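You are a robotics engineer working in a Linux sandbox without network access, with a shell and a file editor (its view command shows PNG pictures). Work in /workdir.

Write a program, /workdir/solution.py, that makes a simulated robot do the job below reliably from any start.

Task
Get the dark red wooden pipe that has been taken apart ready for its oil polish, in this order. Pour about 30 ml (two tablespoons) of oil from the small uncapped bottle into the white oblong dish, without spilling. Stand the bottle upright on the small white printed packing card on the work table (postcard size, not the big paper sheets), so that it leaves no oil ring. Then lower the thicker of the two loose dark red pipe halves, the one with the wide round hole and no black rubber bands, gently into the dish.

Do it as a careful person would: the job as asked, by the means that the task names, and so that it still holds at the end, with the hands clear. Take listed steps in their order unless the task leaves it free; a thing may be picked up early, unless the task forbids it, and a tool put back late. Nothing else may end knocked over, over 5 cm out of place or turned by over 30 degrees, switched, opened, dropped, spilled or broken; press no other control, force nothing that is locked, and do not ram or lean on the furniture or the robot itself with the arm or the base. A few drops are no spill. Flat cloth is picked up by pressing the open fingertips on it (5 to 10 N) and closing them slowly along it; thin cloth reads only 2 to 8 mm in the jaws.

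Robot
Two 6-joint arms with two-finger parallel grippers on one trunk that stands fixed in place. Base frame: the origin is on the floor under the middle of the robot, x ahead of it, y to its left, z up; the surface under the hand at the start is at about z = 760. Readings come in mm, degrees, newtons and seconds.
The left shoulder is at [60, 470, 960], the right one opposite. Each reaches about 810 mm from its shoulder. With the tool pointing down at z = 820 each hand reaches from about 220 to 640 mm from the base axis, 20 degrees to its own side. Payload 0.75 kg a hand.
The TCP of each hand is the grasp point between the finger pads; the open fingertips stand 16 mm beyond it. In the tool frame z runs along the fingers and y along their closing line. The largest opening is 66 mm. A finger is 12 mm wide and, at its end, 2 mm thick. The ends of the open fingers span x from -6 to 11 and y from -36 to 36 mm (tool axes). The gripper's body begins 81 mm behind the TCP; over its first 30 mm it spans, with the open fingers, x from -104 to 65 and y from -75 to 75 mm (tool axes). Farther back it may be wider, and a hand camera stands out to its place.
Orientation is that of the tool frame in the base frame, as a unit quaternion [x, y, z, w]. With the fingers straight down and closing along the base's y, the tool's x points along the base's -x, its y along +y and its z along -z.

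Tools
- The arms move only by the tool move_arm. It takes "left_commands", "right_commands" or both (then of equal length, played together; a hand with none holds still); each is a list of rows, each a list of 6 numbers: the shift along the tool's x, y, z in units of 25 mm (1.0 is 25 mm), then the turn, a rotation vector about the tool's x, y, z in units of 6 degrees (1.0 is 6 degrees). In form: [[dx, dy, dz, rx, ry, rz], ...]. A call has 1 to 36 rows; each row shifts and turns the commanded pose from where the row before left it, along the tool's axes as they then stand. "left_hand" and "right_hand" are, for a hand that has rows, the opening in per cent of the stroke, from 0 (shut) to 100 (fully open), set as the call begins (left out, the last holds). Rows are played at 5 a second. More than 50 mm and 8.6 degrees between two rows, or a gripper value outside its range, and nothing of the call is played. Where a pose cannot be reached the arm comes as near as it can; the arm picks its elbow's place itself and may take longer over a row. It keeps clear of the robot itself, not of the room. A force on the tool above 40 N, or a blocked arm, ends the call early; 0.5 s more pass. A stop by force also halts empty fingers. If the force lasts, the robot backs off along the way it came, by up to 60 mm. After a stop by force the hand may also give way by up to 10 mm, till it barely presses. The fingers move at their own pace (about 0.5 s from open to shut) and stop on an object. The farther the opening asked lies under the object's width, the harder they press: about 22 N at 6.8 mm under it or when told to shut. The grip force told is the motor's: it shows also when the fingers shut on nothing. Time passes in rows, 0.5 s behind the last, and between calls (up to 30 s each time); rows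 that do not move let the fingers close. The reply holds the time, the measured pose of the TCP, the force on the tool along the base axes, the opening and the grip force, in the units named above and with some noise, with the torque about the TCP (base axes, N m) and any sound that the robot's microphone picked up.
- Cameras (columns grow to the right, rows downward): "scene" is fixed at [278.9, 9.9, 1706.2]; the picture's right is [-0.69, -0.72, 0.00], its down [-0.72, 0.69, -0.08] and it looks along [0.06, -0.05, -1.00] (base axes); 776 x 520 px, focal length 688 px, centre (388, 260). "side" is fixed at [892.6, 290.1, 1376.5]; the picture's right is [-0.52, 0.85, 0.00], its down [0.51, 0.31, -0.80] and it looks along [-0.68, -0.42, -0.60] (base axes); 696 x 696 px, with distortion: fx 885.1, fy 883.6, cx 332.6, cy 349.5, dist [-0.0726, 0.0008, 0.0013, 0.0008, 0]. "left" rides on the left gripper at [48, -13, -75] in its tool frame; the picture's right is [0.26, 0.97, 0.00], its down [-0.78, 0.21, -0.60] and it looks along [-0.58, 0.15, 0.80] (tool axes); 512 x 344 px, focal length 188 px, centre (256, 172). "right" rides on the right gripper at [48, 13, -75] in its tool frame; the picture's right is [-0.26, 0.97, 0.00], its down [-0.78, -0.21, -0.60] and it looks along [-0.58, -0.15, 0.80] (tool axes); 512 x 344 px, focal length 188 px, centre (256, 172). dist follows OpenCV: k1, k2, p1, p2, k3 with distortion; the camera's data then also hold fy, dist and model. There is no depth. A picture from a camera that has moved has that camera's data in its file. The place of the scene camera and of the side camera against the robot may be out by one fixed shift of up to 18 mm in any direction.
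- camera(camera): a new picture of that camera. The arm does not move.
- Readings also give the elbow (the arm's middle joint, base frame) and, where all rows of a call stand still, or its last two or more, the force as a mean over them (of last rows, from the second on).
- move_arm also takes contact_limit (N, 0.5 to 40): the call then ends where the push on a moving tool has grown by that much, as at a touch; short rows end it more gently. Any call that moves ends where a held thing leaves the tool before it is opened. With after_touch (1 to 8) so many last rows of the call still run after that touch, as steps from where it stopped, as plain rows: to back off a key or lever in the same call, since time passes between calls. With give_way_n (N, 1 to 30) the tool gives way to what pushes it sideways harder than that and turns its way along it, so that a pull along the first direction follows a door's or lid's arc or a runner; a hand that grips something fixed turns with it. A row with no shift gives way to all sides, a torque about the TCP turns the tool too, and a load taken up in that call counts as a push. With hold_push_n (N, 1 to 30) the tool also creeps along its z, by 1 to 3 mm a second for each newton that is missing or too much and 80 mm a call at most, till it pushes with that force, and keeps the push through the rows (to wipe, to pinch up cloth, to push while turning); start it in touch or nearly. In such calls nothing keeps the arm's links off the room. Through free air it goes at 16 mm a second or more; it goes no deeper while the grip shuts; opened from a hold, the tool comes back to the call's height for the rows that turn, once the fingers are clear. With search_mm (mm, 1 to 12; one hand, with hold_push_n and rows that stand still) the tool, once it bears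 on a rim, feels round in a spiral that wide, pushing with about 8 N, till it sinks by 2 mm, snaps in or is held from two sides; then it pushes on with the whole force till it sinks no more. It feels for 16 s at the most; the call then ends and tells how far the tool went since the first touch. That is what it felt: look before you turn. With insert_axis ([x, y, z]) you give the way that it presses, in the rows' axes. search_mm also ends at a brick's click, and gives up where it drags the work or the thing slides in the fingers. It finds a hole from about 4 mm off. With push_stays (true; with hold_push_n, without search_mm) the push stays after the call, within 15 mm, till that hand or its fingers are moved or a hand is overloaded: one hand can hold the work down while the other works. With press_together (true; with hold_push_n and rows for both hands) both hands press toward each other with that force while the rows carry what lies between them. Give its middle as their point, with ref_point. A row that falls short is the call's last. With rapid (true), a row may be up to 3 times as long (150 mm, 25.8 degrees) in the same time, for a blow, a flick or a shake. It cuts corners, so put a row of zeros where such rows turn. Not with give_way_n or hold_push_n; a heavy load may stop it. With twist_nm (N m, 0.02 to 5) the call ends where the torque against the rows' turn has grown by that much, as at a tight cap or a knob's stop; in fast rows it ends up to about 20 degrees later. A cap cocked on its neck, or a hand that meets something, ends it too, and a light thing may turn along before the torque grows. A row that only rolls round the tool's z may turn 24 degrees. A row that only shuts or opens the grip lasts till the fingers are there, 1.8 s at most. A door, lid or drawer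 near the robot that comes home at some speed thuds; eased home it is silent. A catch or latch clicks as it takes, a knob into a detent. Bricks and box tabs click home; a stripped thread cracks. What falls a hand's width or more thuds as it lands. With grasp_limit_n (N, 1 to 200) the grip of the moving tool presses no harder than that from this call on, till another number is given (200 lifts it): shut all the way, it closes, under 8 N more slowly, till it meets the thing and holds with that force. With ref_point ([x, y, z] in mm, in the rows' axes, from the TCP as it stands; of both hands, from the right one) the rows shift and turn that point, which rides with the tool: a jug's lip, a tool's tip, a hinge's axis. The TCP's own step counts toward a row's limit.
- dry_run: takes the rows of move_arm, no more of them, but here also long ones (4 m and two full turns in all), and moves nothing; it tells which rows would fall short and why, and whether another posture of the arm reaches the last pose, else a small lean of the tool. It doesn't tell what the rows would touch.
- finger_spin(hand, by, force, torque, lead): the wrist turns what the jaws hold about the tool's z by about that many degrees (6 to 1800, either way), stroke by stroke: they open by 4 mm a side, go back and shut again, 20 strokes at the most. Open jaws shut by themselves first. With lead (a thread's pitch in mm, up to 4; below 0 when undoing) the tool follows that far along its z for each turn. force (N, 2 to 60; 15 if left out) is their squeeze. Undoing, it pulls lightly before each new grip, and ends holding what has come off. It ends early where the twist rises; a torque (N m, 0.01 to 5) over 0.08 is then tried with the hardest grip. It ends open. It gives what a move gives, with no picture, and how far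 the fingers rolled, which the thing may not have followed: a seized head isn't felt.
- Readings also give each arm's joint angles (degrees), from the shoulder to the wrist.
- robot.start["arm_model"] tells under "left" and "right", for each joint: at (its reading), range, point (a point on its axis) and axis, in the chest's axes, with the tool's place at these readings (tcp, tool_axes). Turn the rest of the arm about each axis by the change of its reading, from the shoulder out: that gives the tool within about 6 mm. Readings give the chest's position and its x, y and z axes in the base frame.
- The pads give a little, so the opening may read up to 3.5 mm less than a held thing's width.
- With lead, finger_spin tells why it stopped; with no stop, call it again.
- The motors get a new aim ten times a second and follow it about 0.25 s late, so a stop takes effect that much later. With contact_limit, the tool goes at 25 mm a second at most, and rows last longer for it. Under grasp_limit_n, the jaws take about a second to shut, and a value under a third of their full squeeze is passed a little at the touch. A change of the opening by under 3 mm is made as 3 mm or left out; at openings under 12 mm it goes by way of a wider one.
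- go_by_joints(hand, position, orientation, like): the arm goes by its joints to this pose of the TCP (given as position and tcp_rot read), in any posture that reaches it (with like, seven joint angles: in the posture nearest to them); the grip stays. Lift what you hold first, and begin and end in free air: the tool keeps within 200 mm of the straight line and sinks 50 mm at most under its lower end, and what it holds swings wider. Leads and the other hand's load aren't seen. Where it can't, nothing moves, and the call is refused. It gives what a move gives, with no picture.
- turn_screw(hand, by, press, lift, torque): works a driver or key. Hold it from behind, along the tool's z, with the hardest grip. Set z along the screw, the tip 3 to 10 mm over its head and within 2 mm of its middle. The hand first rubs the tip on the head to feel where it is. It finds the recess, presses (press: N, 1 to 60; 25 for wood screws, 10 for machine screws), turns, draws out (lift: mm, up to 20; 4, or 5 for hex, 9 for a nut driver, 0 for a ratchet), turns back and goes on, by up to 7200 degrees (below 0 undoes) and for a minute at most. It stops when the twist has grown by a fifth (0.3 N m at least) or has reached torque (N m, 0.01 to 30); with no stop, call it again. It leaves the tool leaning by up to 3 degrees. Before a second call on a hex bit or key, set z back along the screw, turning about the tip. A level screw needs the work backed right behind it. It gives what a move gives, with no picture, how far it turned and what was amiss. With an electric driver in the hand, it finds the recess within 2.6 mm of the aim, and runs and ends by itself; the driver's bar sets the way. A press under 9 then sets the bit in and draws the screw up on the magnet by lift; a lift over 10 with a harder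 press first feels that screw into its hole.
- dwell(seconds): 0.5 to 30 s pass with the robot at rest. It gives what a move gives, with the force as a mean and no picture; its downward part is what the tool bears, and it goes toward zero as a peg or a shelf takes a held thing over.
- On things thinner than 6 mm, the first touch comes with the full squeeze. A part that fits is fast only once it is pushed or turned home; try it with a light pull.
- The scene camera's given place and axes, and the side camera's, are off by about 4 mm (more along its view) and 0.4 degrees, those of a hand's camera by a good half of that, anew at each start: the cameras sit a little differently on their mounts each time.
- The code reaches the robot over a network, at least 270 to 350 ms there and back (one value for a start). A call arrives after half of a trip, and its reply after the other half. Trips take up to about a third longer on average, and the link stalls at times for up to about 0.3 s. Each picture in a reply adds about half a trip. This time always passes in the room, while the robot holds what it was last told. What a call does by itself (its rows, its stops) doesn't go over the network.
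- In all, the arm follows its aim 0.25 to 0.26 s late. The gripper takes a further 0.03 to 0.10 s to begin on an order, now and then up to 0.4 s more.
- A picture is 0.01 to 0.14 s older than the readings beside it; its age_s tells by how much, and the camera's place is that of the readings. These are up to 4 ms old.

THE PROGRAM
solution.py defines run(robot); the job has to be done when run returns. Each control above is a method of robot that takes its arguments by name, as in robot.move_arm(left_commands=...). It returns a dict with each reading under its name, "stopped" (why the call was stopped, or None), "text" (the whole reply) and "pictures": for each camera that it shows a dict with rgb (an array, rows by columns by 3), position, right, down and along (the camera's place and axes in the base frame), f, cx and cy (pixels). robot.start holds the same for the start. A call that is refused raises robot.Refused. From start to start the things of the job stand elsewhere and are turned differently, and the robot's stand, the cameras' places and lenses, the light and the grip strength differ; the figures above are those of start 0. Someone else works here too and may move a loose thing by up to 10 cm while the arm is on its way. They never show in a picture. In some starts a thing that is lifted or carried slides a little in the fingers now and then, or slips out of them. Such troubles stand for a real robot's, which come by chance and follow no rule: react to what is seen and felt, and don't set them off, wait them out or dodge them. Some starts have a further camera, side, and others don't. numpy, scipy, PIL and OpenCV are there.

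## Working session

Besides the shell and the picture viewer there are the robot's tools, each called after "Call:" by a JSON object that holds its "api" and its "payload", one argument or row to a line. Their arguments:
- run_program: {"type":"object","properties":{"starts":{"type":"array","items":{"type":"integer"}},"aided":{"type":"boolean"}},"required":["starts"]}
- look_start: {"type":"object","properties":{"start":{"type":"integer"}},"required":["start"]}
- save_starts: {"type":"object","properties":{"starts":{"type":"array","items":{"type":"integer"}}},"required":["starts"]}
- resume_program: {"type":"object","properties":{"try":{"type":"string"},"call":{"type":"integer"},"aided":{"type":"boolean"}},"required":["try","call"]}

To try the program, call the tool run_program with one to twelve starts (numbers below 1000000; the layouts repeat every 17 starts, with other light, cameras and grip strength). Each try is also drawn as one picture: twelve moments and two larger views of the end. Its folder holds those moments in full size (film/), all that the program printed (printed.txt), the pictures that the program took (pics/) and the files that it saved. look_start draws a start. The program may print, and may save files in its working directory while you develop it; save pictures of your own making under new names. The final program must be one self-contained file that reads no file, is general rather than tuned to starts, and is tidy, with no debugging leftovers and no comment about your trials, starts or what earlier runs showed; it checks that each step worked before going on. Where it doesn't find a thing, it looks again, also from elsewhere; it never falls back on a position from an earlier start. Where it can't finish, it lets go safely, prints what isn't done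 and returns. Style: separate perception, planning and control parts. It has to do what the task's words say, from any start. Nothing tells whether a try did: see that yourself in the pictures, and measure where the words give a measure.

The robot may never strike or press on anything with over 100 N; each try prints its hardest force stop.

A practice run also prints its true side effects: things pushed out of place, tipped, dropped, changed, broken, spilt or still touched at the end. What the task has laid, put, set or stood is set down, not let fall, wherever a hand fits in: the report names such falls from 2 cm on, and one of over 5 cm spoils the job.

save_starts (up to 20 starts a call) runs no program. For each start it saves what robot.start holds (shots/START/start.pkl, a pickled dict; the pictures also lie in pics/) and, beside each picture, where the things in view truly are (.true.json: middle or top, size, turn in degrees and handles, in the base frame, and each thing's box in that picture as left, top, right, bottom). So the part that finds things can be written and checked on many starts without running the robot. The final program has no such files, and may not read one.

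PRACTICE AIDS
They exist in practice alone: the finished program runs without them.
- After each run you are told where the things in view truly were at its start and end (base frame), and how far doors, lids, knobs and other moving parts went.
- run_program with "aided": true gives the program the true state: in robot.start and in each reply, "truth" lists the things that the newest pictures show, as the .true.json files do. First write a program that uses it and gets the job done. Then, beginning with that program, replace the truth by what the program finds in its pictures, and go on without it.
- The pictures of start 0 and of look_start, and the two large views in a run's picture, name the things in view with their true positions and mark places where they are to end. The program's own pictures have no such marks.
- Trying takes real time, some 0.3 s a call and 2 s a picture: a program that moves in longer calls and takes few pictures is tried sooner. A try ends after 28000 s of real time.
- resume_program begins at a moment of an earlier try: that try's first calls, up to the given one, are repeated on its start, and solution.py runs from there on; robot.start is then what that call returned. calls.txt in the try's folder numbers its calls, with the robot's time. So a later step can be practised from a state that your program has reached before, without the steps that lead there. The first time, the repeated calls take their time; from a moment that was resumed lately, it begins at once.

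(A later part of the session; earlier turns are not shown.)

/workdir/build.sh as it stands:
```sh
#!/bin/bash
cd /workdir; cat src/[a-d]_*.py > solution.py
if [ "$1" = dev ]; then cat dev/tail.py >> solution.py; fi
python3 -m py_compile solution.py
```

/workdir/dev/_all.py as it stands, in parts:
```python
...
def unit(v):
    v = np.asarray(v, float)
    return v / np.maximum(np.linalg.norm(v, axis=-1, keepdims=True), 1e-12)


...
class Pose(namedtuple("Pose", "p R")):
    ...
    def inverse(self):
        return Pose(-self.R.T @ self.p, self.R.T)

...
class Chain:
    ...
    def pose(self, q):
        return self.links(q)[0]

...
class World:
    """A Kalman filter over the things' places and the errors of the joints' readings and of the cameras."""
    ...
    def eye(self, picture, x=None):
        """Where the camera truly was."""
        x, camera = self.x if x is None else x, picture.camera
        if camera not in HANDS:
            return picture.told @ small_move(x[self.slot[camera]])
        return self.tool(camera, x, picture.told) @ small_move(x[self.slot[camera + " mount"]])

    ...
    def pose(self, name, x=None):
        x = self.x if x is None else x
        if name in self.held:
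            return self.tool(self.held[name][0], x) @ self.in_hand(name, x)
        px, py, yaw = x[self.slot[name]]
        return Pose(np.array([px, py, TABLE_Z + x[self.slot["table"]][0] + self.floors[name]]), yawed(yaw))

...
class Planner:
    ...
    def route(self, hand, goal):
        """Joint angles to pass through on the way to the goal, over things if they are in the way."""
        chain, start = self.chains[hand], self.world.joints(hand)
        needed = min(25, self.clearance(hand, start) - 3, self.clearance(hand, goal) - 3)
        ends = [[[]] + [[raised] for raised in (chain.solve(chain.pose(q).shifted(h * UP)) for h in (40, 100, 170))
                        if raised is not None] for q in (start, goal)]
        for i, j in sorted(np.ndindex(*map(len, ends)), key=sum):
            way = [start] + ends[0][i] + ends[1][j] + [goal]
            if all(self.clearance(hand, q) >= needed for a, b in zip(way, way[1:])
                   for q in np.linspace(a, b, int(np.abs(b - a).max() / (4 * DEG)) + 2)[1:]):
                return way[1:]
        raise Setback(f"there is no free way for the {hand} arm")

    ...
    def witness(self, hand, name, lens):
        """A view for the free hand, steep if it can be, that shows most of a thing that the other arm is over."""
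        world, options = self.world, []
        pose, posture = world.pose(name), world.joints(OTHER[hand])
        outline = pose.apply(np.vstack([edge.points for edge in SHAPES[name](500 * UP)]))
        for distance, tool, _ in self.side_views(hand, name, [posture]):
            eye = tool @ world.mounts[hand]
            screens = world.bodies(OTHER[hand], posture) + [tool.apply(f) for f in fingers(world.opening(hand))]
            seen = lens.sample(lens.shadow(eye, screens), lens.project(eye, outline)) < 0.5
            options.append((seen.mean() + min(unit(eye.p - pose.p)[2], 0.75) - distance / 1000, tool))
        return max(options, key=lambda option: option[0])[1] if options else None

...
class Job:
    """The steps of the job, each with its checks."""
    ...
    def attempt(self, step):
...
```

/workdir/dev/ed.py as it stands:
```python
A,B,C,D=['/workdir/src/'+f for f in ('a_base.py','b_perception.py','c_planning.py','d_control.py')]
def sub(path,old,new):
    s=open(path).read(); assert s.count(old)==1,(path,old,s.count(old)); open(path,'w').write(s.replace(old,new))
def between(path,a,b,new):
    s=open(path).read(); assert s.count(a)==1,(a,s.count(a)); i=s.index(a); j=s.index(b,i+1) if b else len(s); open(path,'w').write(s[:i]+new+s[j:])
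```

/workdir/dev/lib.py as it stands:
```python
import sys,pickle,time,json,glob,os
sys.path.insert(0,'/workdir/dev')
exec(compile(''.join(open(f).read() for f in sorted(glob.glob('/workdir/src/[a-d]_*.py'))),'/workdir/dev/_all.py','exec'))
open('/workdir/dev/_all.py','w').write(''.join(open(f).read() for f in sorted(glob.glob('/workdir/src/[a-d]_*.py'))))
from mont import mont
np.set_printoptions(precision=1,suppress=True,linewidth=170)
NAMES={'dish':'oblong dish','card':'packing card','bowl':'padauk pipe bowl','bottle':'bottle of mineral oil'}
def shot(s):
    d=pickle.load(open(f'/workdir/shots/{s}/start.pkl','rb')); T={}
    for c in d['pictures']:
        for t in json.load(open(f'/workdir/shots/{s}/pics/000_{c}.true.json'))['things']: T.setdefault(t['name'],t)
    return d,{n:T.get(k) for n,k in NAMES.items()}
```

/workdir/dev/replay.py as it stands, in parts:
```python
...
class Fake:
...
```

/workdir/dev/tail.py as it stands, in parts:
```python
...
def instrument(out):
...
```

```bash
cd /workdir/dev; cat > e31.py <<'E'
from ed import *
sub(C,'seen.mean() + min(unit(eye.p - pose.p)[2], 0.75) - distance / 1000','seen.mean() + 2 * min(unit(eye.p - pose.p)[2], 0.7) - distance / 1000')
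sub(C,'needed = min(25, self','needed = min(20, self')
E
python3 e31.py;  (python3 t8.py 102 103 104 105 106 107 108 109 110 > /tmp/a.txt 2>&1 &  python3 t8.py 111 112 113 114 115 116 117 118 > /tmp/b.txt 2>&1; wait); cat /tmp/a.txt /tmp/b.txt | cut -c1-60
```

```text
    card [2, 21, 14, 25] elev 0.68 d 320 way 1 dish [15, 38,
102 [4, 3, 5, 5] [1, 1, 1, 1, 1, 1, 1] pitch 30 gap 31/31 po
    card [14, 25, 14, 12] elev 0.68 d 320 way 1 dish [15, 36
103 [4, 3, 5, 5] [1, 1, 1, 1, 1, 1, 1] pitch 30 gap 25/31 po
    card [5, 18, 14, 25] elev 0.68 d 320 way 1 dish [15, 36,
104 [4, 3, 5, 5] [1, 1, 1, 1, 1, 1, 1] pitch 30 gap 27/31 po
    card [6, 17, 14, 25] elev 0.67 d 320 way 1 dish [15, 35,
105 [4, 3, 5, 5] [1, 1, 1, 1, 1, 1, 1] pitch 30 gap 31/31 po
    card [9, 14, 14, 25] elev 0.73 d 320 way 1 dish [15, 36,
106 [4, 3, 5, 5] [1, 1, 1, 1, 1, 1, 1] pitch 30 gap 31/31 po
    card [5, 18, 14, 25] elev 0.68 d 320 way 1 dish [15, 35,
107 [4, 3, 5, 5] [1, 1, 1, 1, 1, 1, 1] pitch 30 gap 29/31 po
    card [9, 14, 14, 25] elev 0.73 d 320 way 1 dish [15, 36,
108 [4, 3, 5, 5] [1, 1, 1, 1, 1, 1, 1] pitch 30 gap 31/31 po
    card [10, 25, 14, 14] elev 0.68 d 320 way 1 dish [15, 35
109 [4, 3, 5, 5] [1, 1, 1, 1, 1, 1, 1] pitch 30 gap 24/31 po
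    card [10, 13, 14, 25] elev 0.73 d 320 way 1 dish [15, 36
110 [4, 3, 5, 5] [1, 1, 1, 1, 1, 1, 1] pitch 30 gap 31/31 po
    card [5, 18, 14, 25] elev 0.68 d 320 way 1 dish [15, 38,
111 [4, 3, 5, 5] [1, 1, 2, 1, 1, 1, 1] pitch 30 gap 31/31 po
    card [6, 17, 14, 25] elev 0.68 d 320 way 1 dish [15, 38,
112 [4, 3, 5, 5] [1, 1, 1, 1, 1, 1, 1] pitch 30 gap 31/31 po
    card [14, 25, 14, 13] elev 0.68 d 320 way 1 dish [15, 38
113 [4, 3, 5, 5] [1, 1, 1, 1, 1, 1, 1] pitch 30 gap 31/31 po
    card [9, 14, 14, 25] elev 0.73 d 320 way 1 dish [15, 36,
114 [4, 3, 5, 5] [1, 1, 1, 1, 1, 1, 1] pitch 30 gap 31/31 po
    card [5, 18, 14, 25] elev 0.68 d 320 way 1 dish [15, 35,
115 [4, 4, 5, 5] [1, 1, 2, 1, 1, 1, 1] pitch 30 gap 27/31 po
    card [2, 20, 14, 25] elev 0.68 d 320 way 1 dish [15, 38,
116 [4, 3, 5, 5] [1, 1, 1, 1, 1, 1, 1] pitch 30 gap 28/31 po
    card [14, 25, 3, 19] elev 0.68 d 320 way 1 dish [14, 35,
117 [4, 3, 5, 5] [1, 1, 1, 1, 1, 1, 1] pitch 30 gap 21/31 po
    card [2, 25, 14, 21] elev 0.68 d 320 way 1 dish [14, 36,
118 [4, 3, 5, 5] [1, 1, 1, 1, 1, 1, 1] pitch 30 gap 29/31 po
```

```bash
cd /workdir; ./build.sh dev; rm -rf /tmp/src_017; cp -r src /tmp/src_017
```

```text
(no output)
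```

Call:
{"api": "run_program", "payload": {
  "starts": [237,230,221,222,223,226,228,231,232,234,235,236]
}}

```text
start 237: the program ran to its end; ended at 256 s after 148 calls; force stops 0; side effects: none; picture: runs/017_start237/film.png
truly, at the start (base frame, mm): bottle of mineral oil middle [338.0, -104.0, 821.0], turned 23.0 degrees; oblong dish middle [435.0, 110.0, 768.0], turned -90.0 degrees; packing card middle [457.0, -107.0, 761.0], turned -57.0 degrees; padauk pipe bowl middle [302.0, 181.0, 777.0], turned -102.0 degrees; blue polishing cloth middle [487.0, 132.0, 772.0], its own corners [[458.0, 153.0, 767.0], [467.0, 105.0, 770.0], [513.0, 113.0, 764.0], [508.0, 161.0, 767.0]], 94% lying open; padauk pipe stem middle [457.0, 75.0, 775.0], turned 84.0 degrees; pat of beeswax middle [422.0, 28.0, 768.0], turned -127.0 degrees; lid middle [490.0, -250.0, 767.0], turned -90.0 degrees; bloodwood pipe stem middle [629.0, 237.0, 794.0], turned -27.0 degrees; rubber ring middle [630.0, 220.0, 785.0]; bloodwood pipe bowl middle [629.0, 237.0, 778.0], turned -27.0 degrees; walnut pipe stem middle [691.0, 213.0, 795.0], turned -35.0 degrees; rubber ring middle [690.0, 197.0, 785.0]; walnut pipe bowl middle [691.0, 213.0, 779.0], turned -35.0 degrees; paper towel middle [665.0, 35.0, 760.0], its own corners [[525.0, 285.0, 761.0], [525.0, -215.0, 762.0], [805.0, -215.0, 763.0], [805.0, 285.0, 760.0]], 100% lying open; order list middle [706.0, 268.0, 761.0], its own corners [[560.0, 367.0, 760.0], [574.0, 152.0, 761.0], [852.0, 169.0, 760.0], [838.0, 385.0, 760.0]], 100% lying open
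truly, at the end (base frame, mm): bottle of mineral oil middle [459.0, -105.0, 823.0], turned 0.0 degrees; oblong dish middle [435.0, 110.0, 768.0], turned -90.0 degrees; packing card middle [457.0, -107.0, 761.0], turned -57.0 degrees; padauk pipe bowl middle [427.0, 176.0, 782.0], turned 165.0 degrees; lid middle [490.0, -250.0, 767.0], turned -90.0 degrees; blue polishing cloth middle [487.0, 132.0, 771.0], its own corners [[458.0, 153.0, 766.0], [468.0, 105.0, 766.0], [511.0, 113.0, 763.0], [507.0, 161.0, 767.0]], 91% lying open; bloodwood pipe stem middle [629.0, 237.0, 794.0], turned -27.0 degrees; bar of buffing compound middle [670.0, -390.0, 771.0], turned -76.0 degrees; bloodwood pipe bowl middle [629.0, 237.0, 778.0], turned -27.0 degrees; rubber ring middle [630.0, 220.0, 785.0]
The dish holds about 29 ml of oil.
The job is done.

start 230: the program ran to its end; ended at 256 s after 149 calls; force stops 0; side effects: none; picture: runs/017_start230/film.png
truly, at the start (base frame, mm): bottle of mineral oil middle [390.0, -193.0, 821.0], turned -19.0 degrees; oblong dish middle [418.0, 43.0, 768.0], turned 102.0 degrees; packing card middle [465.0, -160.0, 761.0], turned -90.0 degrees; padauk pipe bowl middle [310.0, 40.0, 777.0], turned -90.0 degrees; lid middle [490.0, -300.0, 767.0], turned -90.0 degrees; padauk pipe stem middle [389.0, 72.0, 775.0], turned -84.0 degrees; pat of beeswax middle [413.0, 125.0, 768.0], turned 65.0 degrees; blue polishing cloth middle [372.0, 10.0, 772.0], its own corners [[405.0, -4.0, 767.0], [386.0, 41.0, 770.0], [343.0, 24.0, 764.0], [357.0, -23.0, 767.0]], 94% lying open; bloodwood pipe stem middle [629.0, 187.0, 794.0], turned -27.0 degrees; rubber ring middle [630.0, 170.0, 785.0]; lid middle [685.0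, -325.0, 780.0], turned -78.0 degrees; bloodwood pipe bowl middle [629.0, 187.0, 778.0], turned -27.0 degrees; tin of paste wax middle [685.0, -325.0, 770.0], turned -78.0 degrees; paper towel middle [665.0, -15.0, 760.0], its own corners [[525.0, 235.0, 761.0], [525.0, -265.0, 762.0], [805.0, -265.0, 763.0], [805.0, 235.0, 760.0]], 100% lying open; rubber ring middle [709.0, -64.0, 762.0]; rubber ring middle [732.0, -79.0, 762.0]
truly, at the end (base frame, mm): bottle of mineral oil middle [467.0, -160.0, 823.0], turned -21.0 degrees; oblong dish middle [418.0, 43.0, 768.0], turned 102.0 degrees; packing card middle [465.0, -160.0, 761.0], turned -90.0 degrees; padauk pipe bowl middle [438.0, 10.0, 782.0], turned 12.0 degrees; lid middle [490.0, -300.0, 767.0], turned -90.0 degrees; pat of beeswax middle [413.0, 125.0, 768.0], turned 65.0 degrees; bar of buffing compound middle [670.0, -440.0, 771.0], turned -76.0 degrees; padauk pipe stem middle [389.0, 72.0, 775.0], turned -84.0 degrees; bloodwood pipe stem middle [629.0, 187.0, 794.0], turned -27.0 degrees; lid middle [685.0, -325.0, 780.0], turned -78.0 degrees
The dish holds about 32 ml of oil.
The job is done.

start 221: the program ran to its end; ended at 273 s after 160 calls; force stops 0; side effects: none; picture: runs/017_start221/film.png
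truly, at the start (base frame, mm): bottle of mineral oil middle [369.0, -146.0, 821.0], turned -111.0 degrees; oblong dish middle [494.0, 74.0, 768.0], turned 97.0 degrees; packing card middle [477.0, -131.0, 761.0], turned -72.0 degrees; padauk pipe bowl middle [360.0, 40.0, 777.0], turned -90.0 degrees; padauk pipe stem middle [468.0, 106.0, 775.0], turned -90.0 degrees; blue polishing cloth middle [445.0, 46.0, 772.0], its own corners [[476.0, 28.0, 767.0], [462.0, 75.0, 770.0], [417.0, 62.0, 764.0], [427.0, 15.0, 767.0]], 95% lying open; pat of beeswax middle [497.0, 157.0, 768.0], turned 59.0 degrees; lid middle [540.0, -300.0, 767.0], turned -90.0 degrees; bloodwood pipe stem middle [679.0, 187.0, 794.0], turned -27.0 degrees; bloodwood pipe bowl middle [679.0, 187.0, 778.0], turned -27.0 degrees; rubber ring middle [693.0, 196.0, 785.0]
truly, at the end (base frame, mm): bottle of mineral oil middle [478.0, -130.0, 823.0], turned -116.0 degrees; oblong dish middle [494.0, 75.0, 768.0], turned 97.0 degrees; packing card middle [477.0, -131.0, 761.0], turned -72.0 degrees; padauk pipe bowl middle [506.0, 9.0, 782.0], turned -39.0 degrees; lid middle [540.0, -300.0, 767.0], turned -90.0 degrees; pat of beeswax middle [497.0, 157.0, 768.0], turned 59.0 degrees; padauk pipe stem middle [468.0, 106.0, 775.0], turned -90.0 degrees
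The dish holds about 31 ml of oil.
The job is done.

start 222: the program ran to its end; ended at 264 s after 149 calls; force stops 0; side effects: none; picture: runs/017_start222/film.png
truly, at the start (base frame, mm): bottle of mineral oil middle [348.0, -78.0, 821.0], turned -72.0 degrees; oblong dish middle [402.0, 112.0, 768.0], turned -90.0 degrees; packing card middle [455.0, -76.0, 761.0], turned 2.0 degrees; padauk pipe bowl middle [310.0, 90.0, 777.0], turned -90.0 degrees; pat of beeswax middle [389.0, 30.0, 768.0], turned -128.0 degrees; padauk pipe stem middle [424.0, 77.0, 775.0], turned 83.0 degrees; lid middle [490.0, -250.0, 767.0], turned -90.0 degrees; blue polishing cloth middle [454.0, 134.0, 772.0], its own corners [[425.0, 155.0, 767.0], [434.0, 107.0, 770.0], [480.0, 115.0, 764.0], [475.0, 163.0, 767.0]], 93% lying open; bloodwood pipe stem middle [629.0, 237.0, 794.0], turned -27.0 degrees; rubber ring middle [630.0, 220.0, 785.0]; bloodwood pipe bowl middle [629.0, 237.0, 778.0], turned -27.0 degrees; walnut pipe stem middle [691.0, 213.0, 795.0], turned -35.0 degrees; paper towel middle [665.0, 35.0, 760.0], its own corners [[525.0, 285.0, 761.0], [525.0, -215.0, 762.0], [805.0, -215.0, 763.0], [805.0, 285.0, 760.0]], 100% lying open; rubber ring middle [690.0, 197.0, 785.0]
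truly, at the end (base frame, mm): bottle of mineral oil middle [457.0, -76.0, 823.0], turned -81.0 degrees; oblong dish middle [402.0, 112.0, 768.0], turned -90.0 degrees; packing card middle [455.0, -76.0, 761.0], turned 2.0 degrees; padauk pipe bowl middle [401.0, 178.0, 782.0], turned 119.0 degrees; lid middle [490.0, -250.0, 767.0], turned -90.0 degrees; blue polishing cloth middle [454.0, 134.0, 771.0], its own corners [[425.0, 155.0, 766.0], [435.0, 107.0, 766.0], [478.0, 115.0, 764.0], [474.0, 163.0, 767.0]], 90% lying open; bloodwood pipe stem middle [629.0, 237.0, 794.0], turned -27.0 degrees; padauk pipe stem middle [424.0, 77.0, 775.0], turned 83.0 degrees; bloodwood pipe bowl middle [629.0, 237.0, 778.0], turned -27.0 degrees; rubber ring middle [630.0, 220.0, 785.0]; bar of buffing compound middle [670.0, -390.0, 771.0], turned -76.0 degrees
The dish holds about 33 ml of oil.
The job is done.

start 223: the program ran to its end; ended at 252 s after 145 calls; force stops 0; side effects: none; picture: runs/017_start223/film.png
truly, at the start (base frame, mm): bottle of mineral oil middle [396.0, -61.0, 821.0], turned 159.0 degrees; oblong dish middle [435.0, 110.0, 768.0], turned -90.0 degrees; packing card middle [479.0, -111.0, 761.0], turned -84.0 degrees; padauk pipe bowl middle [303.0, 154.0, 777.0], turned 161.0 degrees; pat of beeswax middle [422.0, 28.0, 768.0], turned -127.0 degrees; padauk pipe stem middle [457.0, 76.0, 775.0], turned 84.0 degrees; lid middle [490.0, -250.0, 767.0], turned -90.0 degrees; blue polishing cloth middle [487.0, 132.0, 772.0], its own corners [[458.0, 153.0, 767.0], [467.0, 105.0, 770.0], [513.0, 113.0, 764.0], [508.0, 161.0, 767.0]], 94% lying open; paper towel middle [665.0, 35.0, 760.0], its own corners [[525.0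, 285.0, 761.0], [525.0, -215.0, 762.0], [805.0, -215.0, 763.0], [805.0, 285.0, 760.0]], 100% lying open; bloodwood pipe stem middle [629.0, 237.0, 794.0], turned -27.0 degrees
truly, at the end (base frame, mm): bottle of mineral oil middle [478.0, -113.0, 823.0], turned 149.0 degrees; oblong dish middle [435.0, 110.0, 768.0], turned -90.0 degrees; packing card middle [479.0, -111.0, 761.0], turned -83.0 degrees; padauk pipe bowl middle [432.0, 178.0, 782.0], turned 150.0 degrees; lid middle [490.0, -250.0, 767.0], turned -90.0 degrees; blue polishing cloth middle [487.0, 132.0, 771.0], its own corners [[458.0, 153.0, 766.0], [468.0, 105.0, 766.0], [511.0, 113.0, 764.0], [507.0, 161.0, 767.0]], 91% lying open; bloodwood pipe stem middle [629.0, 237.0, 794.0], turned -27.0 degrees; rubber ring middle [643.0, 246.0, 785.0]; bloodwood pipe bowl middle [629.0, 237.0, 778.0], turned -27.0 degrees; rubber ring middle [630.0, 220.0, 785.0]; padauk pipe stem middle [457.0, 76.0, 775.0], turned 84.0 degrees; bar of buffing compound middle [670.0, -390.0, 771.0], turned -76.0 degrees
The dish holds about 29 ml of oil.
The job is done.

start 226: the program ran to its end; ended at 275 s after 156 calls; force stops 0; side effects: none; picture: runs/017_start226/film.png
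truly, at the start (base frame, mm): bottle of mineral oil middle [345.0, -150.0, 821.0], turned -90.0 degrees; oblong dish middle [435.0, 60.0, 768.0], turned -90.0 degrees; packing card middle [465.0, -160.0, 761.0], turned -90.0 degrees; padauk pipe bowl middle [310.0, 40.0, 777.0], turned -90.0 degrees; blue polishing cloth middle [487.0, 82.0, 772.0], its own corners [[458.0, 103.0, 767.0], [467.0, 55.0, 770.0], [513.0, 63.0, 764.0], [508.0, 111.0, 767.0]], 94% lying open; padauk pipe stem middle [457.0, 25.0, 775.0], turned 84.0 degrees; pat of beeswax middle [422.0, -22.0, 768.0], turned -127.0 degrees; bloodwood pipe stem middle [629.0, 187.0, 794.0], turned -27.0 degrees; rubber ring middle [630.0, 170.0, 785.0]; bloodwood pipe bowl middle [629.0, 187.0, 778.0], turned -27.0 degrees; walnut pipe stem middle [691.0, 163.0, 795.0], turned -35.0 degrees; lid middle [490.0, -300.0, 767.0], turned -90.0 degrees; rubber ring middle [690.0, 147.0, 785.0]; walnut pipe bowl middle [691.0, 163.0, 779.0], turned -35.0 degrees; order list middle [706.0, 218.0, 761.0], its own corners [[560.0, 317.0, 760.0], [574.0, 102.0, 761.0], [852.0, 119.0, 760.0], [838.0, 335.0, 760.0]], 100% lying open; maple pipe stem middle [736.0, 144.0, 794.0], turned -28.0 degrees
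truly, at the end (base frame, mm): bottle of mineral oil middle [466.0, -161.0, 823.0], turned -102.0 degrees; oblong dish middle [435.0, 60.0, 768.0], turned -90.0 degrees; packing card middle [465.0, -160.0, 761.0], turned -90.0 degrees; padauk pipe bowl middle [431.0, 128.0, 782.0], turned 150.0 degrees; lid middle [490.0, -300.0, 767.0], turned -90.0 degrees; bar of buffing compound middle [670.0, -440.0, 771.0], turned -76.0 degrees; bloodwood pipe stem middle [629.0, 187.0, 794.0], turned -27.0 degrees
The dish holds about 29 ml of oil.
The job is done.

start 228: the program ran to its end; ended at 253 s after 148 calls; force stops 0; side effects: none; picture: runs/017_start228/film.png
truly, at the start (base frame, mm): bottle of mineral oil middle [384.0, -52.0, 821.0], turned 130.0 degrees; oblong dish middle [485.0, 60.0, 768.0], turned -90.0 degrees; packing card middle [482.0, -154.0, 761.0], turned -17.0 degrees; padauk pipe bowl middle [358.0, 128.0, 777.0], turned 108.0 degrees; pat of beeswax middle [472.0, -22.0, 768.0], turned -127.0 degrees; padauk pipe stem middle [507.0, 25.0, 775.0], turned 84.0 degrees; blue polishing cloth middle [537.0, 82.0, 772.0], its own corners [[508.0, 103.0, 767.0], [517.0, 55.0, 770.0], [563.0, 63.0, 764.0], [558.0, 111.0, 767.0]], 94% lying open; lid middle [540.0, -300.0, 767.0], turned -90.0 degrees; paper towel middle [715.0, -15.0, 760.0], its own corners [[575.0, 235.0, 761.0], [575.0, -265.0, 762.0], [855.0, -265.0, 763.0], [855.0, 235.0, 760.0]], 100% lying open
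truly, at the end (base frame, mm): bottle of mineral oil middle [485.0, -153.0, 823.0], turned 114.0 degrees; oblong dish middle [485.0, 60.0, 768.0], turned -90.0 degrees; packing card middle [482.0, -154.0, 761.0], turned -17.0 degrees; padauk pipe bowl middle [478.0, 126.0, 782.0], turned 136.0 degrees; lid middle [540.0, -300.0, 767.0], turned -90.0 degrees
The dish holds about 30 ml of oil.
The job is done.

start 231: the program ran to its end; ended at 272 s after 161 calls; force stops 0; side effects: none; picture: runs/017_start231/film.png
truly, at the start (base frame, mm): bottle of mineral oil middle [379.0, -66.0, 821.0], turned -38.0 degrees; oblong dish middle [449.0, 112.0, 768.0], turned 92.0 degrees; packing card middle [465.0, -110.0, 761.0], turned -90.0 degrees; padauk pipe bowl middle [310.0, 90.0, 777.0], turned -90.0 degrees; padauk pipe stem middle [426.0, 145.0, 775.0], turned -94.0 degrees; pat of beeswax middle [458.0, 194.0, 768.0], turned 55.0 degrees; blue polishing cloth middle [398.0, 87.0, 772.0], its own corners [[428.0, 68.0, 767.0], [417.0, 115.0, 770.0], [372.0, 105.0, 764.0], [378.0, 58.0, 767.0]], 93% lying open; bloodwood pipe stem middle [629.0, 237.0, 794.0], turned -27.0 degrees; rubber ring middle [630.0, 220.0, 785.0]; bloodwood pipe bowl middle [629.0, 237.0, 778.0], turned -27.0 degrees; lid middle [490.0, -250.0, 767.0], turned -90.0 degrees; walnut pipe stem middle [691.0, 213.0, 795.0], turned -35.0 degrees; rubber ring middle [690.0, 197.0, 785.0]; walnut pipe bowl middle [691.0, 213.0, 779.0], turned -35.0 degrees
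truly, at the end (base frame, mm): bottle of mineral oil middle [466.0, -108.0, 823.0], turned -48.0 degrees; oblong dish middle [449.0, 112.0, 768.0], turned 93.0 degrees; packing card middle [465.0, -110.0, 761.0], turned -90.0 degrees; padauk pipe bowl middle [460.0, 47.0, 782.0], turned -178.0 degrees; lid middle [490.0, -250.0, 767.0], turned -90.0 degrees; pat of beeswax middle [458.0, 194.0, 768.0], turned 55.0 degrees; padauk pipe stem middle [426.0, 145.0, 775.0], turned -94.0 degrees; bloodwood pipe stem middle [629.0, 237.0, 794.0], turned -27.0 degrees; blue polishing cloth middle [398.0, 87.0, 771.0], its own corners [[428.0, 68.0, 766.0], [416.0, 115.0, 766.0], [373.0, 105.0, 763.0], [380.0, 57.0, 767.0]], 90% lying open; bloodwood pipe bowl middle [629.0, 237.0, 778.0], turned -27.0 degrees; rubber ring middle [630.0, 220.0, 785.0]; bar of buffing compound middle [670.0, -390.0, 771.0], turned -76.0 degrees
The dish holds about 28 ml of oil.
The job is done.

start 232: the program ran to its end; ended at 294 s after 166 calls; force stops 0; side effects: none; picture: runs/017_start232/film.png
truly, at the start (base frame, mm): bottle of mineral oil middle [285.0, -69.0, 821.0], turned -159.0 degrees; oblong dish middle [403.0, 95.0, 768.0], turned 86.0 degrees; packing card middle [399.0, -117.0, 761.0], turned -5.0 degrees; padauk pipe bowl middle [260.0, 40.0, 777.0], turned -90.0 degrees; blue polishing cloth middle [349.0, 76.0, 772.0], its own corners [[377.0, 53.0, 767.0], [372.0, 102.0, 770.0], [325.0, 97.0, 764.0], [327.0, 49.0, 767.0]], 94% lying open; padauk pipe stem middle [384.0, 131.0, 775.0], turned -100.0 degrees; lid middle [440.0, -300.0, 767.0], turned -90.0 degrees; pat of beeswax middle [421.0, 176.0, 768.0], turned 49.0 degrees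; paper towel middle [615.0, -15.0, 760.0], its own corners [[475.0, 235.0, 761.0], [475.0, -265.0, 762.0], [755.0, -265.0, 763.0], [755.0, 235.0, 760.0]], 100% lying open; rubber ring middle [659.0, -64.0, 762.0]; rubber ring middle [580.0, 170.0, 785.0]; rubber ring middle [682.0, -79.0, 762.0]; bloodwood pipe stem middle [579.0, 187.0, 794.0], turned -27.0 degrees; lid middle [635.0, -325.0, 780.0], turned -78.0 degrees; bloodwood pipe bowl middle [579.0, 187.0, 778.0], turned -27.0 degrees; rubber ring middle [640.0, 147.0, 785.0]
truly, at the end (base frame, mm): bottle of mineral oil middle [400.0, -116.0, 823.0], turned 150.0 degrees; oblong dish middle [403.0, 95.0, 768.0], turned 86.0 degrees; packing card middle [399.0, -117.0, 761.0], turned -5.0 degrees; padauk pipe bowl middle [409.0, 28.0, 782.0], turned 176.0 degrees; lid middle [440.0, -300.0, 767.0], turned -90.0 degrees; pat of beeswax middle [421.0, 175.0, 768.0], turned 49.0 degrees; padauk pipe stem middle [384.0, 131.0, 775.0], turned -100.0 degrees; bar of buffing compound middle [620.0, -440.0, 771.0], turned -76.0 degrees; lid middle [635.0, -325.0, 780.0], turned -78.0 degrees; bloodwood pipe stem middle [579.0, 187.0, 794.0], turned -27.0 degrees; tin of paste wax middle [635.0, -325.0, 770.0], turned -78.0 degrees; left eye shield of the buffer middle [752.0, -450.0, 954.0], turned to -0.0 degrees (shut 0.0, open 95.0); bloodwood pipe bowl middle [579.0, 187.0, 778.0], turned -27.0 degrees; rubber ring middle [580.0, 170.0, 785.0]; blue polishing cloth middle [350.0, 76.0, 771.0], its own corners [[377.0, 53.0, 766.0], [371.0, 102.0, 766.0], [327.0, 97.0, 764.0], [328.0, 48.0, 767.0]], 91% lying open; oak pipe stem middle [665.0, 425.0, 776.0], turned 7.0 degrees
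truly, parts that move: left eye shield of the buffer turns from 0 (shut) to 95 (open) degrees: -0 at the start, -0 to -0 on the way, -0 at the end
The dish holds about 31 ml of oil.
The job is done.

start 234: the program ran to its end; ended at 272 s after 161 calls; force stops 0; side effects: none; picture: runs/017_start234/film.png
truly, at the start (base frame, mm): bottle of mineral oil middle [363.0, -163.0, 821.0], turned -30.0 degrees; oblong dish middle [435.0, 10.0, 768.0], turned -90.0 degrees; packing card middle [454.0, -179.0, 761.0], turned -90.0 degrees; padauk pipe bowl middle [324.0, 54.0, 777.0], turned 151.0 degrees; lid middle [490.0, -350.0, 767.0], turned -90.0 degrees; pat of beeswax middle [422.0, -72.0, 768.0], turned -127.0 degrees; blue polishing cloth middle [487.0, 32.0, 772.0], its own corners [[458.0, 53.0, 767.0], [467.0, 5.0, 770.0], [513.0, 13.0, 764.0], [508.0, 61.0, 767.0]], 94% lying open; padauk pipe stem middle [457.0, -25.0, 775.0], turned 84.0 degrees; lid middle [685.0, -375.0, 780.0], turned -78.0 degrees; tin of paste wax middle [685.0, -375.0, 770.0], turned -78.0 degrees; bloodwood pipe stem middle [629.0, 137.0, 794.0], turned -27.0 degrees; rubber ring middle [630.0, 120.0, 785.0]; paper towel middle [665.0, -65.0, 760.0], its own corners [[525.0, 185.0, 761.0], [525.0, -315.0, 762.0], [805.0, -315.0, 763.0], [805.0, 185.0, 760.0]], 100% lying open; bloodwood pipe bowl middle [629.0, 137.0, 778.0], turned -27.0 degrees; rubber ring middle [709.0, -114.0, 762.0]; bar of buffing compound middle [670.0, -490.0, 771.0], turned -76.0 degrees
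truly, at the end (base frame, mm): bottle of mineral oil middle [450.0, -180.0, 823.0], turned -40.0 degrees; oblong dish middle [435.0, 10.0, 768.0], turned -90.0 degrees; packing card middle [454.0, -179.0, 761.0], turned -90.0 degrees; padauk pipe bowl middle [430.0, 77.0, 782.0], turned 135.0 degrees; lid middle [490.0, -350.0, 767.0], turned -90.0 degrees; lid middle [685.0, -375.0, 780.0], turned -78.0 degrees; bar of buffing compound middle [670.0, -490.0, 771.0], turned -76.0 degrees
truly, parts that move: left eye shield of the buffer turns from 0 (shut) to 95 (open) degrees: -0 at the start, -0 to -0 on the way, -0 at the end
The dish holds about 28 ml of oil.
The job is done.

start 235: the program ran to its end; ended at 277 s after 171 calls; force stops 0; side effects: none; picture: runs/017_start235/film.png
truly, at the start (base frame, mm): bottle of mineral oil middle [340.0, -125.0, 821.0], turned -69.0 degrees; oblong dish middle [426.0, 92.0, 768.0], turned 86.0 degrees; packing card middle [433.0, -136.0, 761.0], turned -77.0 degrees; padauk pipe bowl middle [310.0, 90.0, 777.0], turned -90.0 degrees; padauk pipe stem middle [406.0, 128.0, 775.0], turned -100.0 degrees; blue polishing cloth middle [372.0, 73.0, 772.0], its own corners [[400.0, 50.0, 767.0], [395.0, 99.0, 770.0], [348.0, 94.0, 764.0], [350.0, 45.0, 767.0]], 93% lying open; pat of beeswax middle [444.0, 173.0, 768.0], turned 49.0 degrees; lid middle [490.0, -250.0, 767.0], turned -90.0 degrees; bloodwood pipe stem middle [629.0, 237.0, 794.0], turned -27.0 degrees; rubber ring middle [630.0, 220.0, 785.0]; bloodwood pipe bowl middle [629.0, 237.0, 778.0], turned -27.0 degrees; rubber ring middle [643.0, 246.0, 785.0]; paper towel middle [665.0, 35.0, 760.0], its own corners [[525.0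, 285.0, 761.0], [525.0, -215.0, 762.0], [805.0, -215.0, 763.0], [805.0, 285.0, 760.0]], 100% lying open
truly, at the end (base frame, mm): bottle of mineral oil middle [432.0, -137.0, 823.0], turned -87.0 degrees; oblong dish middle [426.0, 92.0, 768.0], turned 87.0 degrees; packing card middle [433.0, -136.0, 761.0], turned -77.0 degrees; padauk pipe bowl middle [432.0, 24.0, 782.0], turned 177.0 degrees; lid middle [490.0, -250.0, 767.0], turned -90.0 degrees; pat of beeswax middle [444.0, 173.0, 768.0], turned 49.0 degrees; padauk pipe stem middle [406.0, 128.0, 775.0], turned -100.0 degrees; bloodwood pipe stem middle [629.0, 237.0, 794.0], turned -27.0 degrees; blue polishing cloth middle [373.0, 73.0, 771.0], its own corners [[400.0, 50.0, 766.0], [394.0, 99.0, 766.0], [350.0, 93.0, 764.0], [351.0, 45.0, 767.0]], 92% lying open; rubber ring middle [643.0, 246.0, 785.0]; bloodwood pipe bowl middle [629.0, 237.0, 778.0], turned -27.0 degrees; rubber ring middle [630.0, 220.0, 785.0]; bar of buffing compound middle [670.0, -390.0, 771.0], turned -76.0 degrees
The dish holds about 32 ml of oil.
The job is done.

start 236: the program ran to its end; ended at 274 s after 153 calls; force stops 0; side effects: none; picture: runs/017_start236/film.png
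truly, at the start (base frame, mm): bottle of mineral oil middle [328.0, -99.0, 821.0], turned 62.0 degrees; oblong dish middle [426.0, 106.0, 768.0], turned -87.0 degrees; packing card middle [439.0, -102.0, 761.0], turned 100.0 degrees; padauk pipe bowl middle [302.0, 130.0, 777.0], turned 68.0 degrees; pat of beeswax middle [417.0, 24.0, 768.0], turned -125.0 degrees; padauk pipe stem middle [449.0, 73.0, 775.0], turned 86.0 degrees; lid middle [490.0, -250.0, 767.0], turned -90.0 degrees; blue polishing cloth middle [477.0, 131.0, 772.0], its own corners [[447.0, 150.0, 767.0], [458.0, 103.0, 770.0], [503.0, 113.0, 764.0], [497.0, 160.0, 767.0]], 94% lying open; bloodwood pipe stem middle [629.0, 237.0, 794.0], turned -27.0 degrees; rubber ring middle [630.0, 220.0, 785.0]; bloodwood pipe bowl middle [629.0, 237.0, 778.0], turned -27.0 degrees; paper towel middle [665.0, 35.0, 760.0], its own corners [[525.0, 285.0, 761.0], [525.0, -215.0, 762.0], [805.0, -215.0, 763.0], [805.0, 285.0, 760.0]], 100% lying open; walnut pipe stem middle [691.0, 213.0, 795.0], turned -35.0 degrees; rubber ring middle [690.0, 197.0, 785.0]; walnut pipe bowl middle [691.0, 213.0, 779.0], turned -35.0 degrees; rubber ring middle [709.0, -14.0, 762.0]
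truly, at the end (base frame, mm): bottle of mineral oil middle [438.0, -101.0, 823.0], turned 40.0 degrees; oblong dish middle [426.0, 106.0, 768.0], turned -87.0 degrees; packing card middle [439.0, -102.0, 761.0], turned 100.0 degrees; padauk pipe bowl middle [419.0, 171.0, 782.0], turned 138.0 degrees; lid middle [490.0, -250.0, 767.0], turned -90.0 degrees; blue polishing cloth middle [477.0, 131.0, 771.0], its own corners [[447.0, 150.0, 766.0], [459.0, 103.0, 766.0], [502.0, 113.0, 763.0], [495.0, 161.0, 767.0]], 91% lying open; bloodwood pipe stem middle [629.0, 237.0, 794.0], turned -27.0 degrees; bloodwood pipe bowl middle [629.0, 237.0, 778.0], turned -27.0 degrees; rubber ring middle [630.0, 220.0, 785.0]; padauk pipe stem middle [450.0, 73.0, 775.0], turned 86.0 degrees; bar of buffing compound middle [670.0, -390.0, 771.0], turned -76.0 degrees
The dish holds about 31 ml of oil.
The job is done.
```

```bash
cd /workdir/dev; cat level.py; cat dose.py; python3 dose.py 017 | cut -c1-260; cd ../runs; for r in 017_*; do echo $r $(grep -c "" $r/dbg.txt) $(grep -c "X" $r/dbg.txt) $(grep -c "False" $r/dbg.txt) $(grep "True slide" $r/dbg.txt | grep bottle | tail -1 | cut -d= -f2) $(grep "True slide" $r/dbg.txt | grep bowl | tail -1 | cut -d= -f2); done
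```

```text
"""unrolled wall of the held bottle before and after the pour"""
from lib import *
ims={}
for d in sorted(sum((glob.glob(f'/workdir/runs/{r}*') for r in sys.argv[1:]),[])):
    if not os.path.exists(d+'/levels.pkl'): continue
    st,rec=pickle.load(open(d+'/log.pkl','rb')); L=pickle.load(open(d+'/levels.pkl','rb')); best=[]
    def view(l):
        m,k,r=rec[l[0]-1]; data=r['pictures'][k['camera']]; p=Picture(k['camera'],data); eye=Pose(*l[1])
        def grid(a,h): a=bearing(eye.p)+a; return p.project(eye,np.stack(np.broadcast_arrays(21.4*np.cos(a)[None],21.4*np.sin(a)[None],h[:,None]),-1)).astype(np.float32)
        a=np.linspace(-1.2,1.2,25); y=np.nan_to_num(p.sample('yellowness',grid(a,np.arange(24,29.)))).mean(0)>.6
        return y.sum(),(np.clip(np.median(a[y]),-.8,.8) if y.any() else 0),data,grid,eye
    own=view([l for l in L if not l[2]][0])[0]<5
    pair=[l for l in L if l[2]==own]
    for l in (pair[0],pair[-1]):
        _,mid,data,grid,eye=view(l)
        im=cv2.remap(np.ascontiguousarray(data['rgb'][:,:,::-1]),grid(mid+np.linspace(-.6,.6,130),np.arange(72,15,-.125)),None,cv2.INTER_CUBIC)
        im=np.ascontiguousarray(np.clip(im*1.2,0,255).astype(np.uint8))
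        for z in range(20,70,5): y=int((72-z)*8); cv2.line(im,(20,y),(130,y),(255,0,0)) if z%10==0 else cv2.line(im,(55,y),(75,y),(255,0,0)); cv2.putText(im,str(z),(1,y+4),0,.4,(255,0,0))
        ims[d.split('start')[1]+f' e{eye.p[2]:.0f} #{l[0]}']=im
mont(list(ims.values()),min(14,len(ims)),'/workdir/viz/a.png',None,list(ims))
import sys,re,glob
for run in sys.argv[1:]:
  for d in sorted(glob.glob(f'/workdir/runs/{run}*')):
    out=[]; tilt=0
    for l in open(d+'/dbg.txt'):
        m=re.match(r'nudge: . t=([\d.]+).*tilt=([\d.]+)',l)
        if m: tilt=float(m[2]); new=True
        m=re.match(r'roll: t=([\d.]+) (\S+) -> (\S+) tilt=(\S+)',l)
        if m: out.append(f'| roll {m[2]}>{m[3]} {m[4]}d:'); tilt=0
        if l.startswith('follow:') and 't=' in l: tilt=-1
        m=re.match(r'oil: \[\s*([\d.]+)\s+([\d.]+)\s*\] tint=(.*)',l)
        if m:
            last=m[3]
            if float(m[1])>.25: out.append((f'{tilt:.1f}d:' if tilt>0 else 'up:' if tilt<0 else '')+f'{float(m[1]):.1f}'+(f'-{float(m[2]):.0f}' if float(m[2])-float(m[1])>1.5 else '')); tilt=0
    print(d.split('/')[-1],' '.join(out),re.sub('_+',' ',last))
017_start221 83.9d:0.7 85.9d:4.7 11.1 14.6 15.2 | roll -1.92>1.84 87.5d: 18.6 20.2 21.1 | roll -1.93>2.25 89.3d: 22.2 24.2 26.5 | roll -0.58>0.74 89.5d: 28.6 29.6 30.5 up:31.7 [ 0.5 20.6 22.2] [ 1.8 23.5 25.6]
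017_start222 84.1d:2.5 7.9 11.2 11.8 | roll -2.71>2.17 86.2d: 15.7 19.0 20.5 | roll -2.04>2.52 88.4d: 24.3 29.7 32.9 up:34.2 [ 8.1 10.7 11.4] [ 7.8 10.7 12.1]
017_start223 82.2d:3.0 7.6 9.2 9.9 | roll 2.92>2.91 84.1d: 15.1 18.3 19.9 | roll 2.24>2.18 86.2d: 23.7 27.4 29.1 up:32.1 [ 1.2 19.6 21.1] [10.4 21.7 23.2]
017_start226 80.1d:0.4 81.6d:3.1 6.1 7.6 7.8 | roll 2.91>3.26 84.2d: 14.4 17.7 18.3 | roll 0.99>0.93 84.9d: 18.9 19.8-29 20.1-29 | roll 1.57>1.63 86.0d: 20.4-29 20.0-29 20.0-29 up:27.1 [ 0.5 20.3 22.7] [ 4.8 25.8 28.4]
017_start228 84.2d:0.7 85.7d:4.2 8.6 9.6 10.7 | roll 2.94>2.77 88.3d: 16.4 19.7 22.4 | roll 1.52>1.57 89.5d: 24.7 27.4 29.6 up:31.4 [ 0.4 17. 19.2] [ 4.2 18.8 22.5]
017_start230 84.1d:2.0 7.6 8.8 8.9 | roll -2.92>2.79 86.6d: 16.6 19.1 20.5 | roll -2.07>1.99 88.1d: 23.1 24.8 26.1 | roll -0.70>0.91 89.0d: 33.5 up:34.2 [ 7.6 11.1 12.4] [ 7.2 11.6 12.4]
017_start231 84.1d:4.2 10.8 13.5 13.9 | roll -2.22>2.26 86.1d: 17.0 19.7 21.8 | roll -1.73>1.90 87.6d: 22.9 23.9 24.8 | roll -0.64>0.81 88.0d: 25.6 26.7 28.1 up:30.9 [16.1 21.5 23.9] [ 0.8 22.7 25.3]
017_start232 86.3d:5.1 11.8 14.7 15.2 | roll -1.92>2.00 88.0d: 17.2 19.0 19.9 | roll -2.19>2.11 89.5d: 21.1 23.5 25.7 | roll -0.78>0.84 90.3d: 26.7 28.7 33.7 up:33.8 [ 6.9 10.5 11.8] [ 7.3 11.3 12.2]
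017_start234 84.1d:2.6 6.6 8.2 8.6 | roll 3.32>3.20 86.3d: 15.1 18.2 19.4 | roll 2.59>2.81 88.1d: 21.2 23.1 24.6 | roll 1.09>1.09 89.1d: 26.1 27.0 27.8 up:33.6 [ 6.6 10.4 12.1] [ 9.4 12.1 13.9]
017_start235 87.9d:2.4 7.4 9.2 11.3 | roll -2.89>2.53 90.2d: 15.8 17.9 18.7 | roll -1.07>1.06 90.9d: 19.5 20.4 20.6 | roll -2.05>2.28 92.9d: 21.6 24.6 26.4 | roll -0.61>0.75 93.5d: 27.9 34.1 up:34.3 [ 8.1 10.7 11.4] [ 7.1 10.8 12. ]
017_start236 84.4d:4.0 9.2 10.8 11.1 | roll -2.92>2.92 87.0d: 17.1 21.9 25.2 | roll -0.94>0.88 87.8d: 27.8 29.8 31.4 up:33.2 [ 4.6 19.2 22.1] [11.9 20.5 23.3]
017_start237 85.9d:3.0 7.2 8.3 8.6 | roll 2.93>3.10 88.4d: 15.7 19.5 21.1 | roll 1.86>1.65 89.6d: 22.9 26.8 28.9 up:32.2 [ 0.5 18.1 19.7] [ 7.3 20.7 22.6]
017_start221 164 1 0 [ 0.1 0.9 -3.9] [-0.1 1.8 0.3] [-3.2 0.4 1.6] [-0.2 5.6 -0.2]
017_start222 172 0 0 [-0.1 -0.6 0.2] [ 0.1 -0.9 -0.7] [-1.6 3.6 0.1] [-1.4 -0. -0.8]
017_start223 152 7 0 [-1.3 0.3 0.5] [ 0.1 -1.5 -0.4] [-1. -1. -0.3] [ 0.5 -8.2 0.3]
017_start226 159 0 0 [ 1.5 -0.6 -3.5] [-0.5 -2.4 0.3] [-2.1 -1. 0.1] [-0.4 -0.1 -0.1]
017_start228 155 2 0 [ 0.4 -2.9 0.3] [ 0. -0.8 -0.5] [ 0.5 -0.4 -2.2] [ 0.4 -6.6 1. ]
017_start230 172 0 0 [-0. -0.6 0.5] [-0. -1. 0.2] [-1.9 0.9 0.5] [ 0.4 0.4 -0.2]
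017_start231 165 0 0 [-0.1 1.6 0.4] [ 0.1 -0.9 -0.6] [ 0.7 -1.6 0.6] [-0.3 -0.2 -0.2]
017_start232 169 0 2 [-2.2 -1.6 0.7] [ 0.2 -1.2 -0.6] [-1.8 -1.2 -0.1] [-0.3 0.3 0.4]
017_start234 165 1 0 [-3.6 1. 2. ] [ 0.3 -2.5 -1.6] [-0.2 0.3 -0.2] [-0. -8.1 -0.2]
017_start235 196 0 0 [-0.2 -0.1 -0.1] [ 0.1 -0.8 -0.4] [-3.1 -0.5 0.3] [-0.2 -0.1 -0.1]
017_start236 177 3 0 [0.1 0.1 0.7] [ 0.4 -2.8 -1. ] [-0.4 -1. -2.1] [-0.5 -7.5 -0.4]
017_start237 154 0 0 [ 0.2 0.4 -0.1] [ 0.1 -0.6 -0.4] [ 1.2 -1.1 -0.8] [ 0.2 0.3 -1.3]
```

```bash
cd /workdir/dev; cat > level2.py <<'E'
"""replays runs and stores, for each picture of the upright held bottle, the eye in the bottle's frame"""
from replay import *
instrument(open('/dev/null','w')); old=World.follow
for run in sys.argv[1:]:
    L=[]
    def follow(s,p,name):
        r=old(s,p,name)
        if name=='bottle' and s.pose(name).R[2,2]>.998: e=s.pose(name).inverse()@s.eye(p); L.append((p.n,(e.p,e.R),True))
        return r
    World.follow=follow
    f=Fake(run); j=Job(f)
    try: j.attempt(j.survey); j.attempt(j.pour_oil); j.attempt(j.stand_bottle)
    except End: pass
    L.append((L[0][0],L[0][1],False)); L.append((L[-2][0],L[-2][1],False))
    pickle.dump(L,open(glob.glob(f'/workdir/runs/{run}*')[0]+'/levels.pkl','wb')); print(run,[l[0] for l in L],flush=True)
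E
(python3 level2.py 017_start223 017_start228 017_start221 > /tmp/a.txt 2>&1 & python3 level2.py 017_start232 017_start236 017_start226 >/tmp/b.txt 2>&1; wait); cat /tmp/a.txt /tmp/b.txt; python3 level.py 017
```

```text
The dish holds about 29 ml of oil.
017_start223 [29, 31, 37, 38, 94, 100, 102, 104, 29, 104]
The dish holds about 30 ml of oil.
017_start228 [28, 30, 36, 37, 99, 105, 107, 109, 28, 109]
The dish holds about 31 ml of oil.
017_start221 [28, 30, 36, 37, 109, 115, 117, 119, 28, 119]
The dish holds about 31 ml of oil.
017_start232 [28, 30, 36, 37, 109, 115, 121, 123, 28, 123]
The dish holds about 31 ml of oil.
017_start236 [28, 30, 36, 37, 100, 106, 108, 110, 28, 110]
The dish holds about 29 ml of oil.
017_start226 [28, 30, 36, 37, 103, 109, 111, 113, 28, 113]
```

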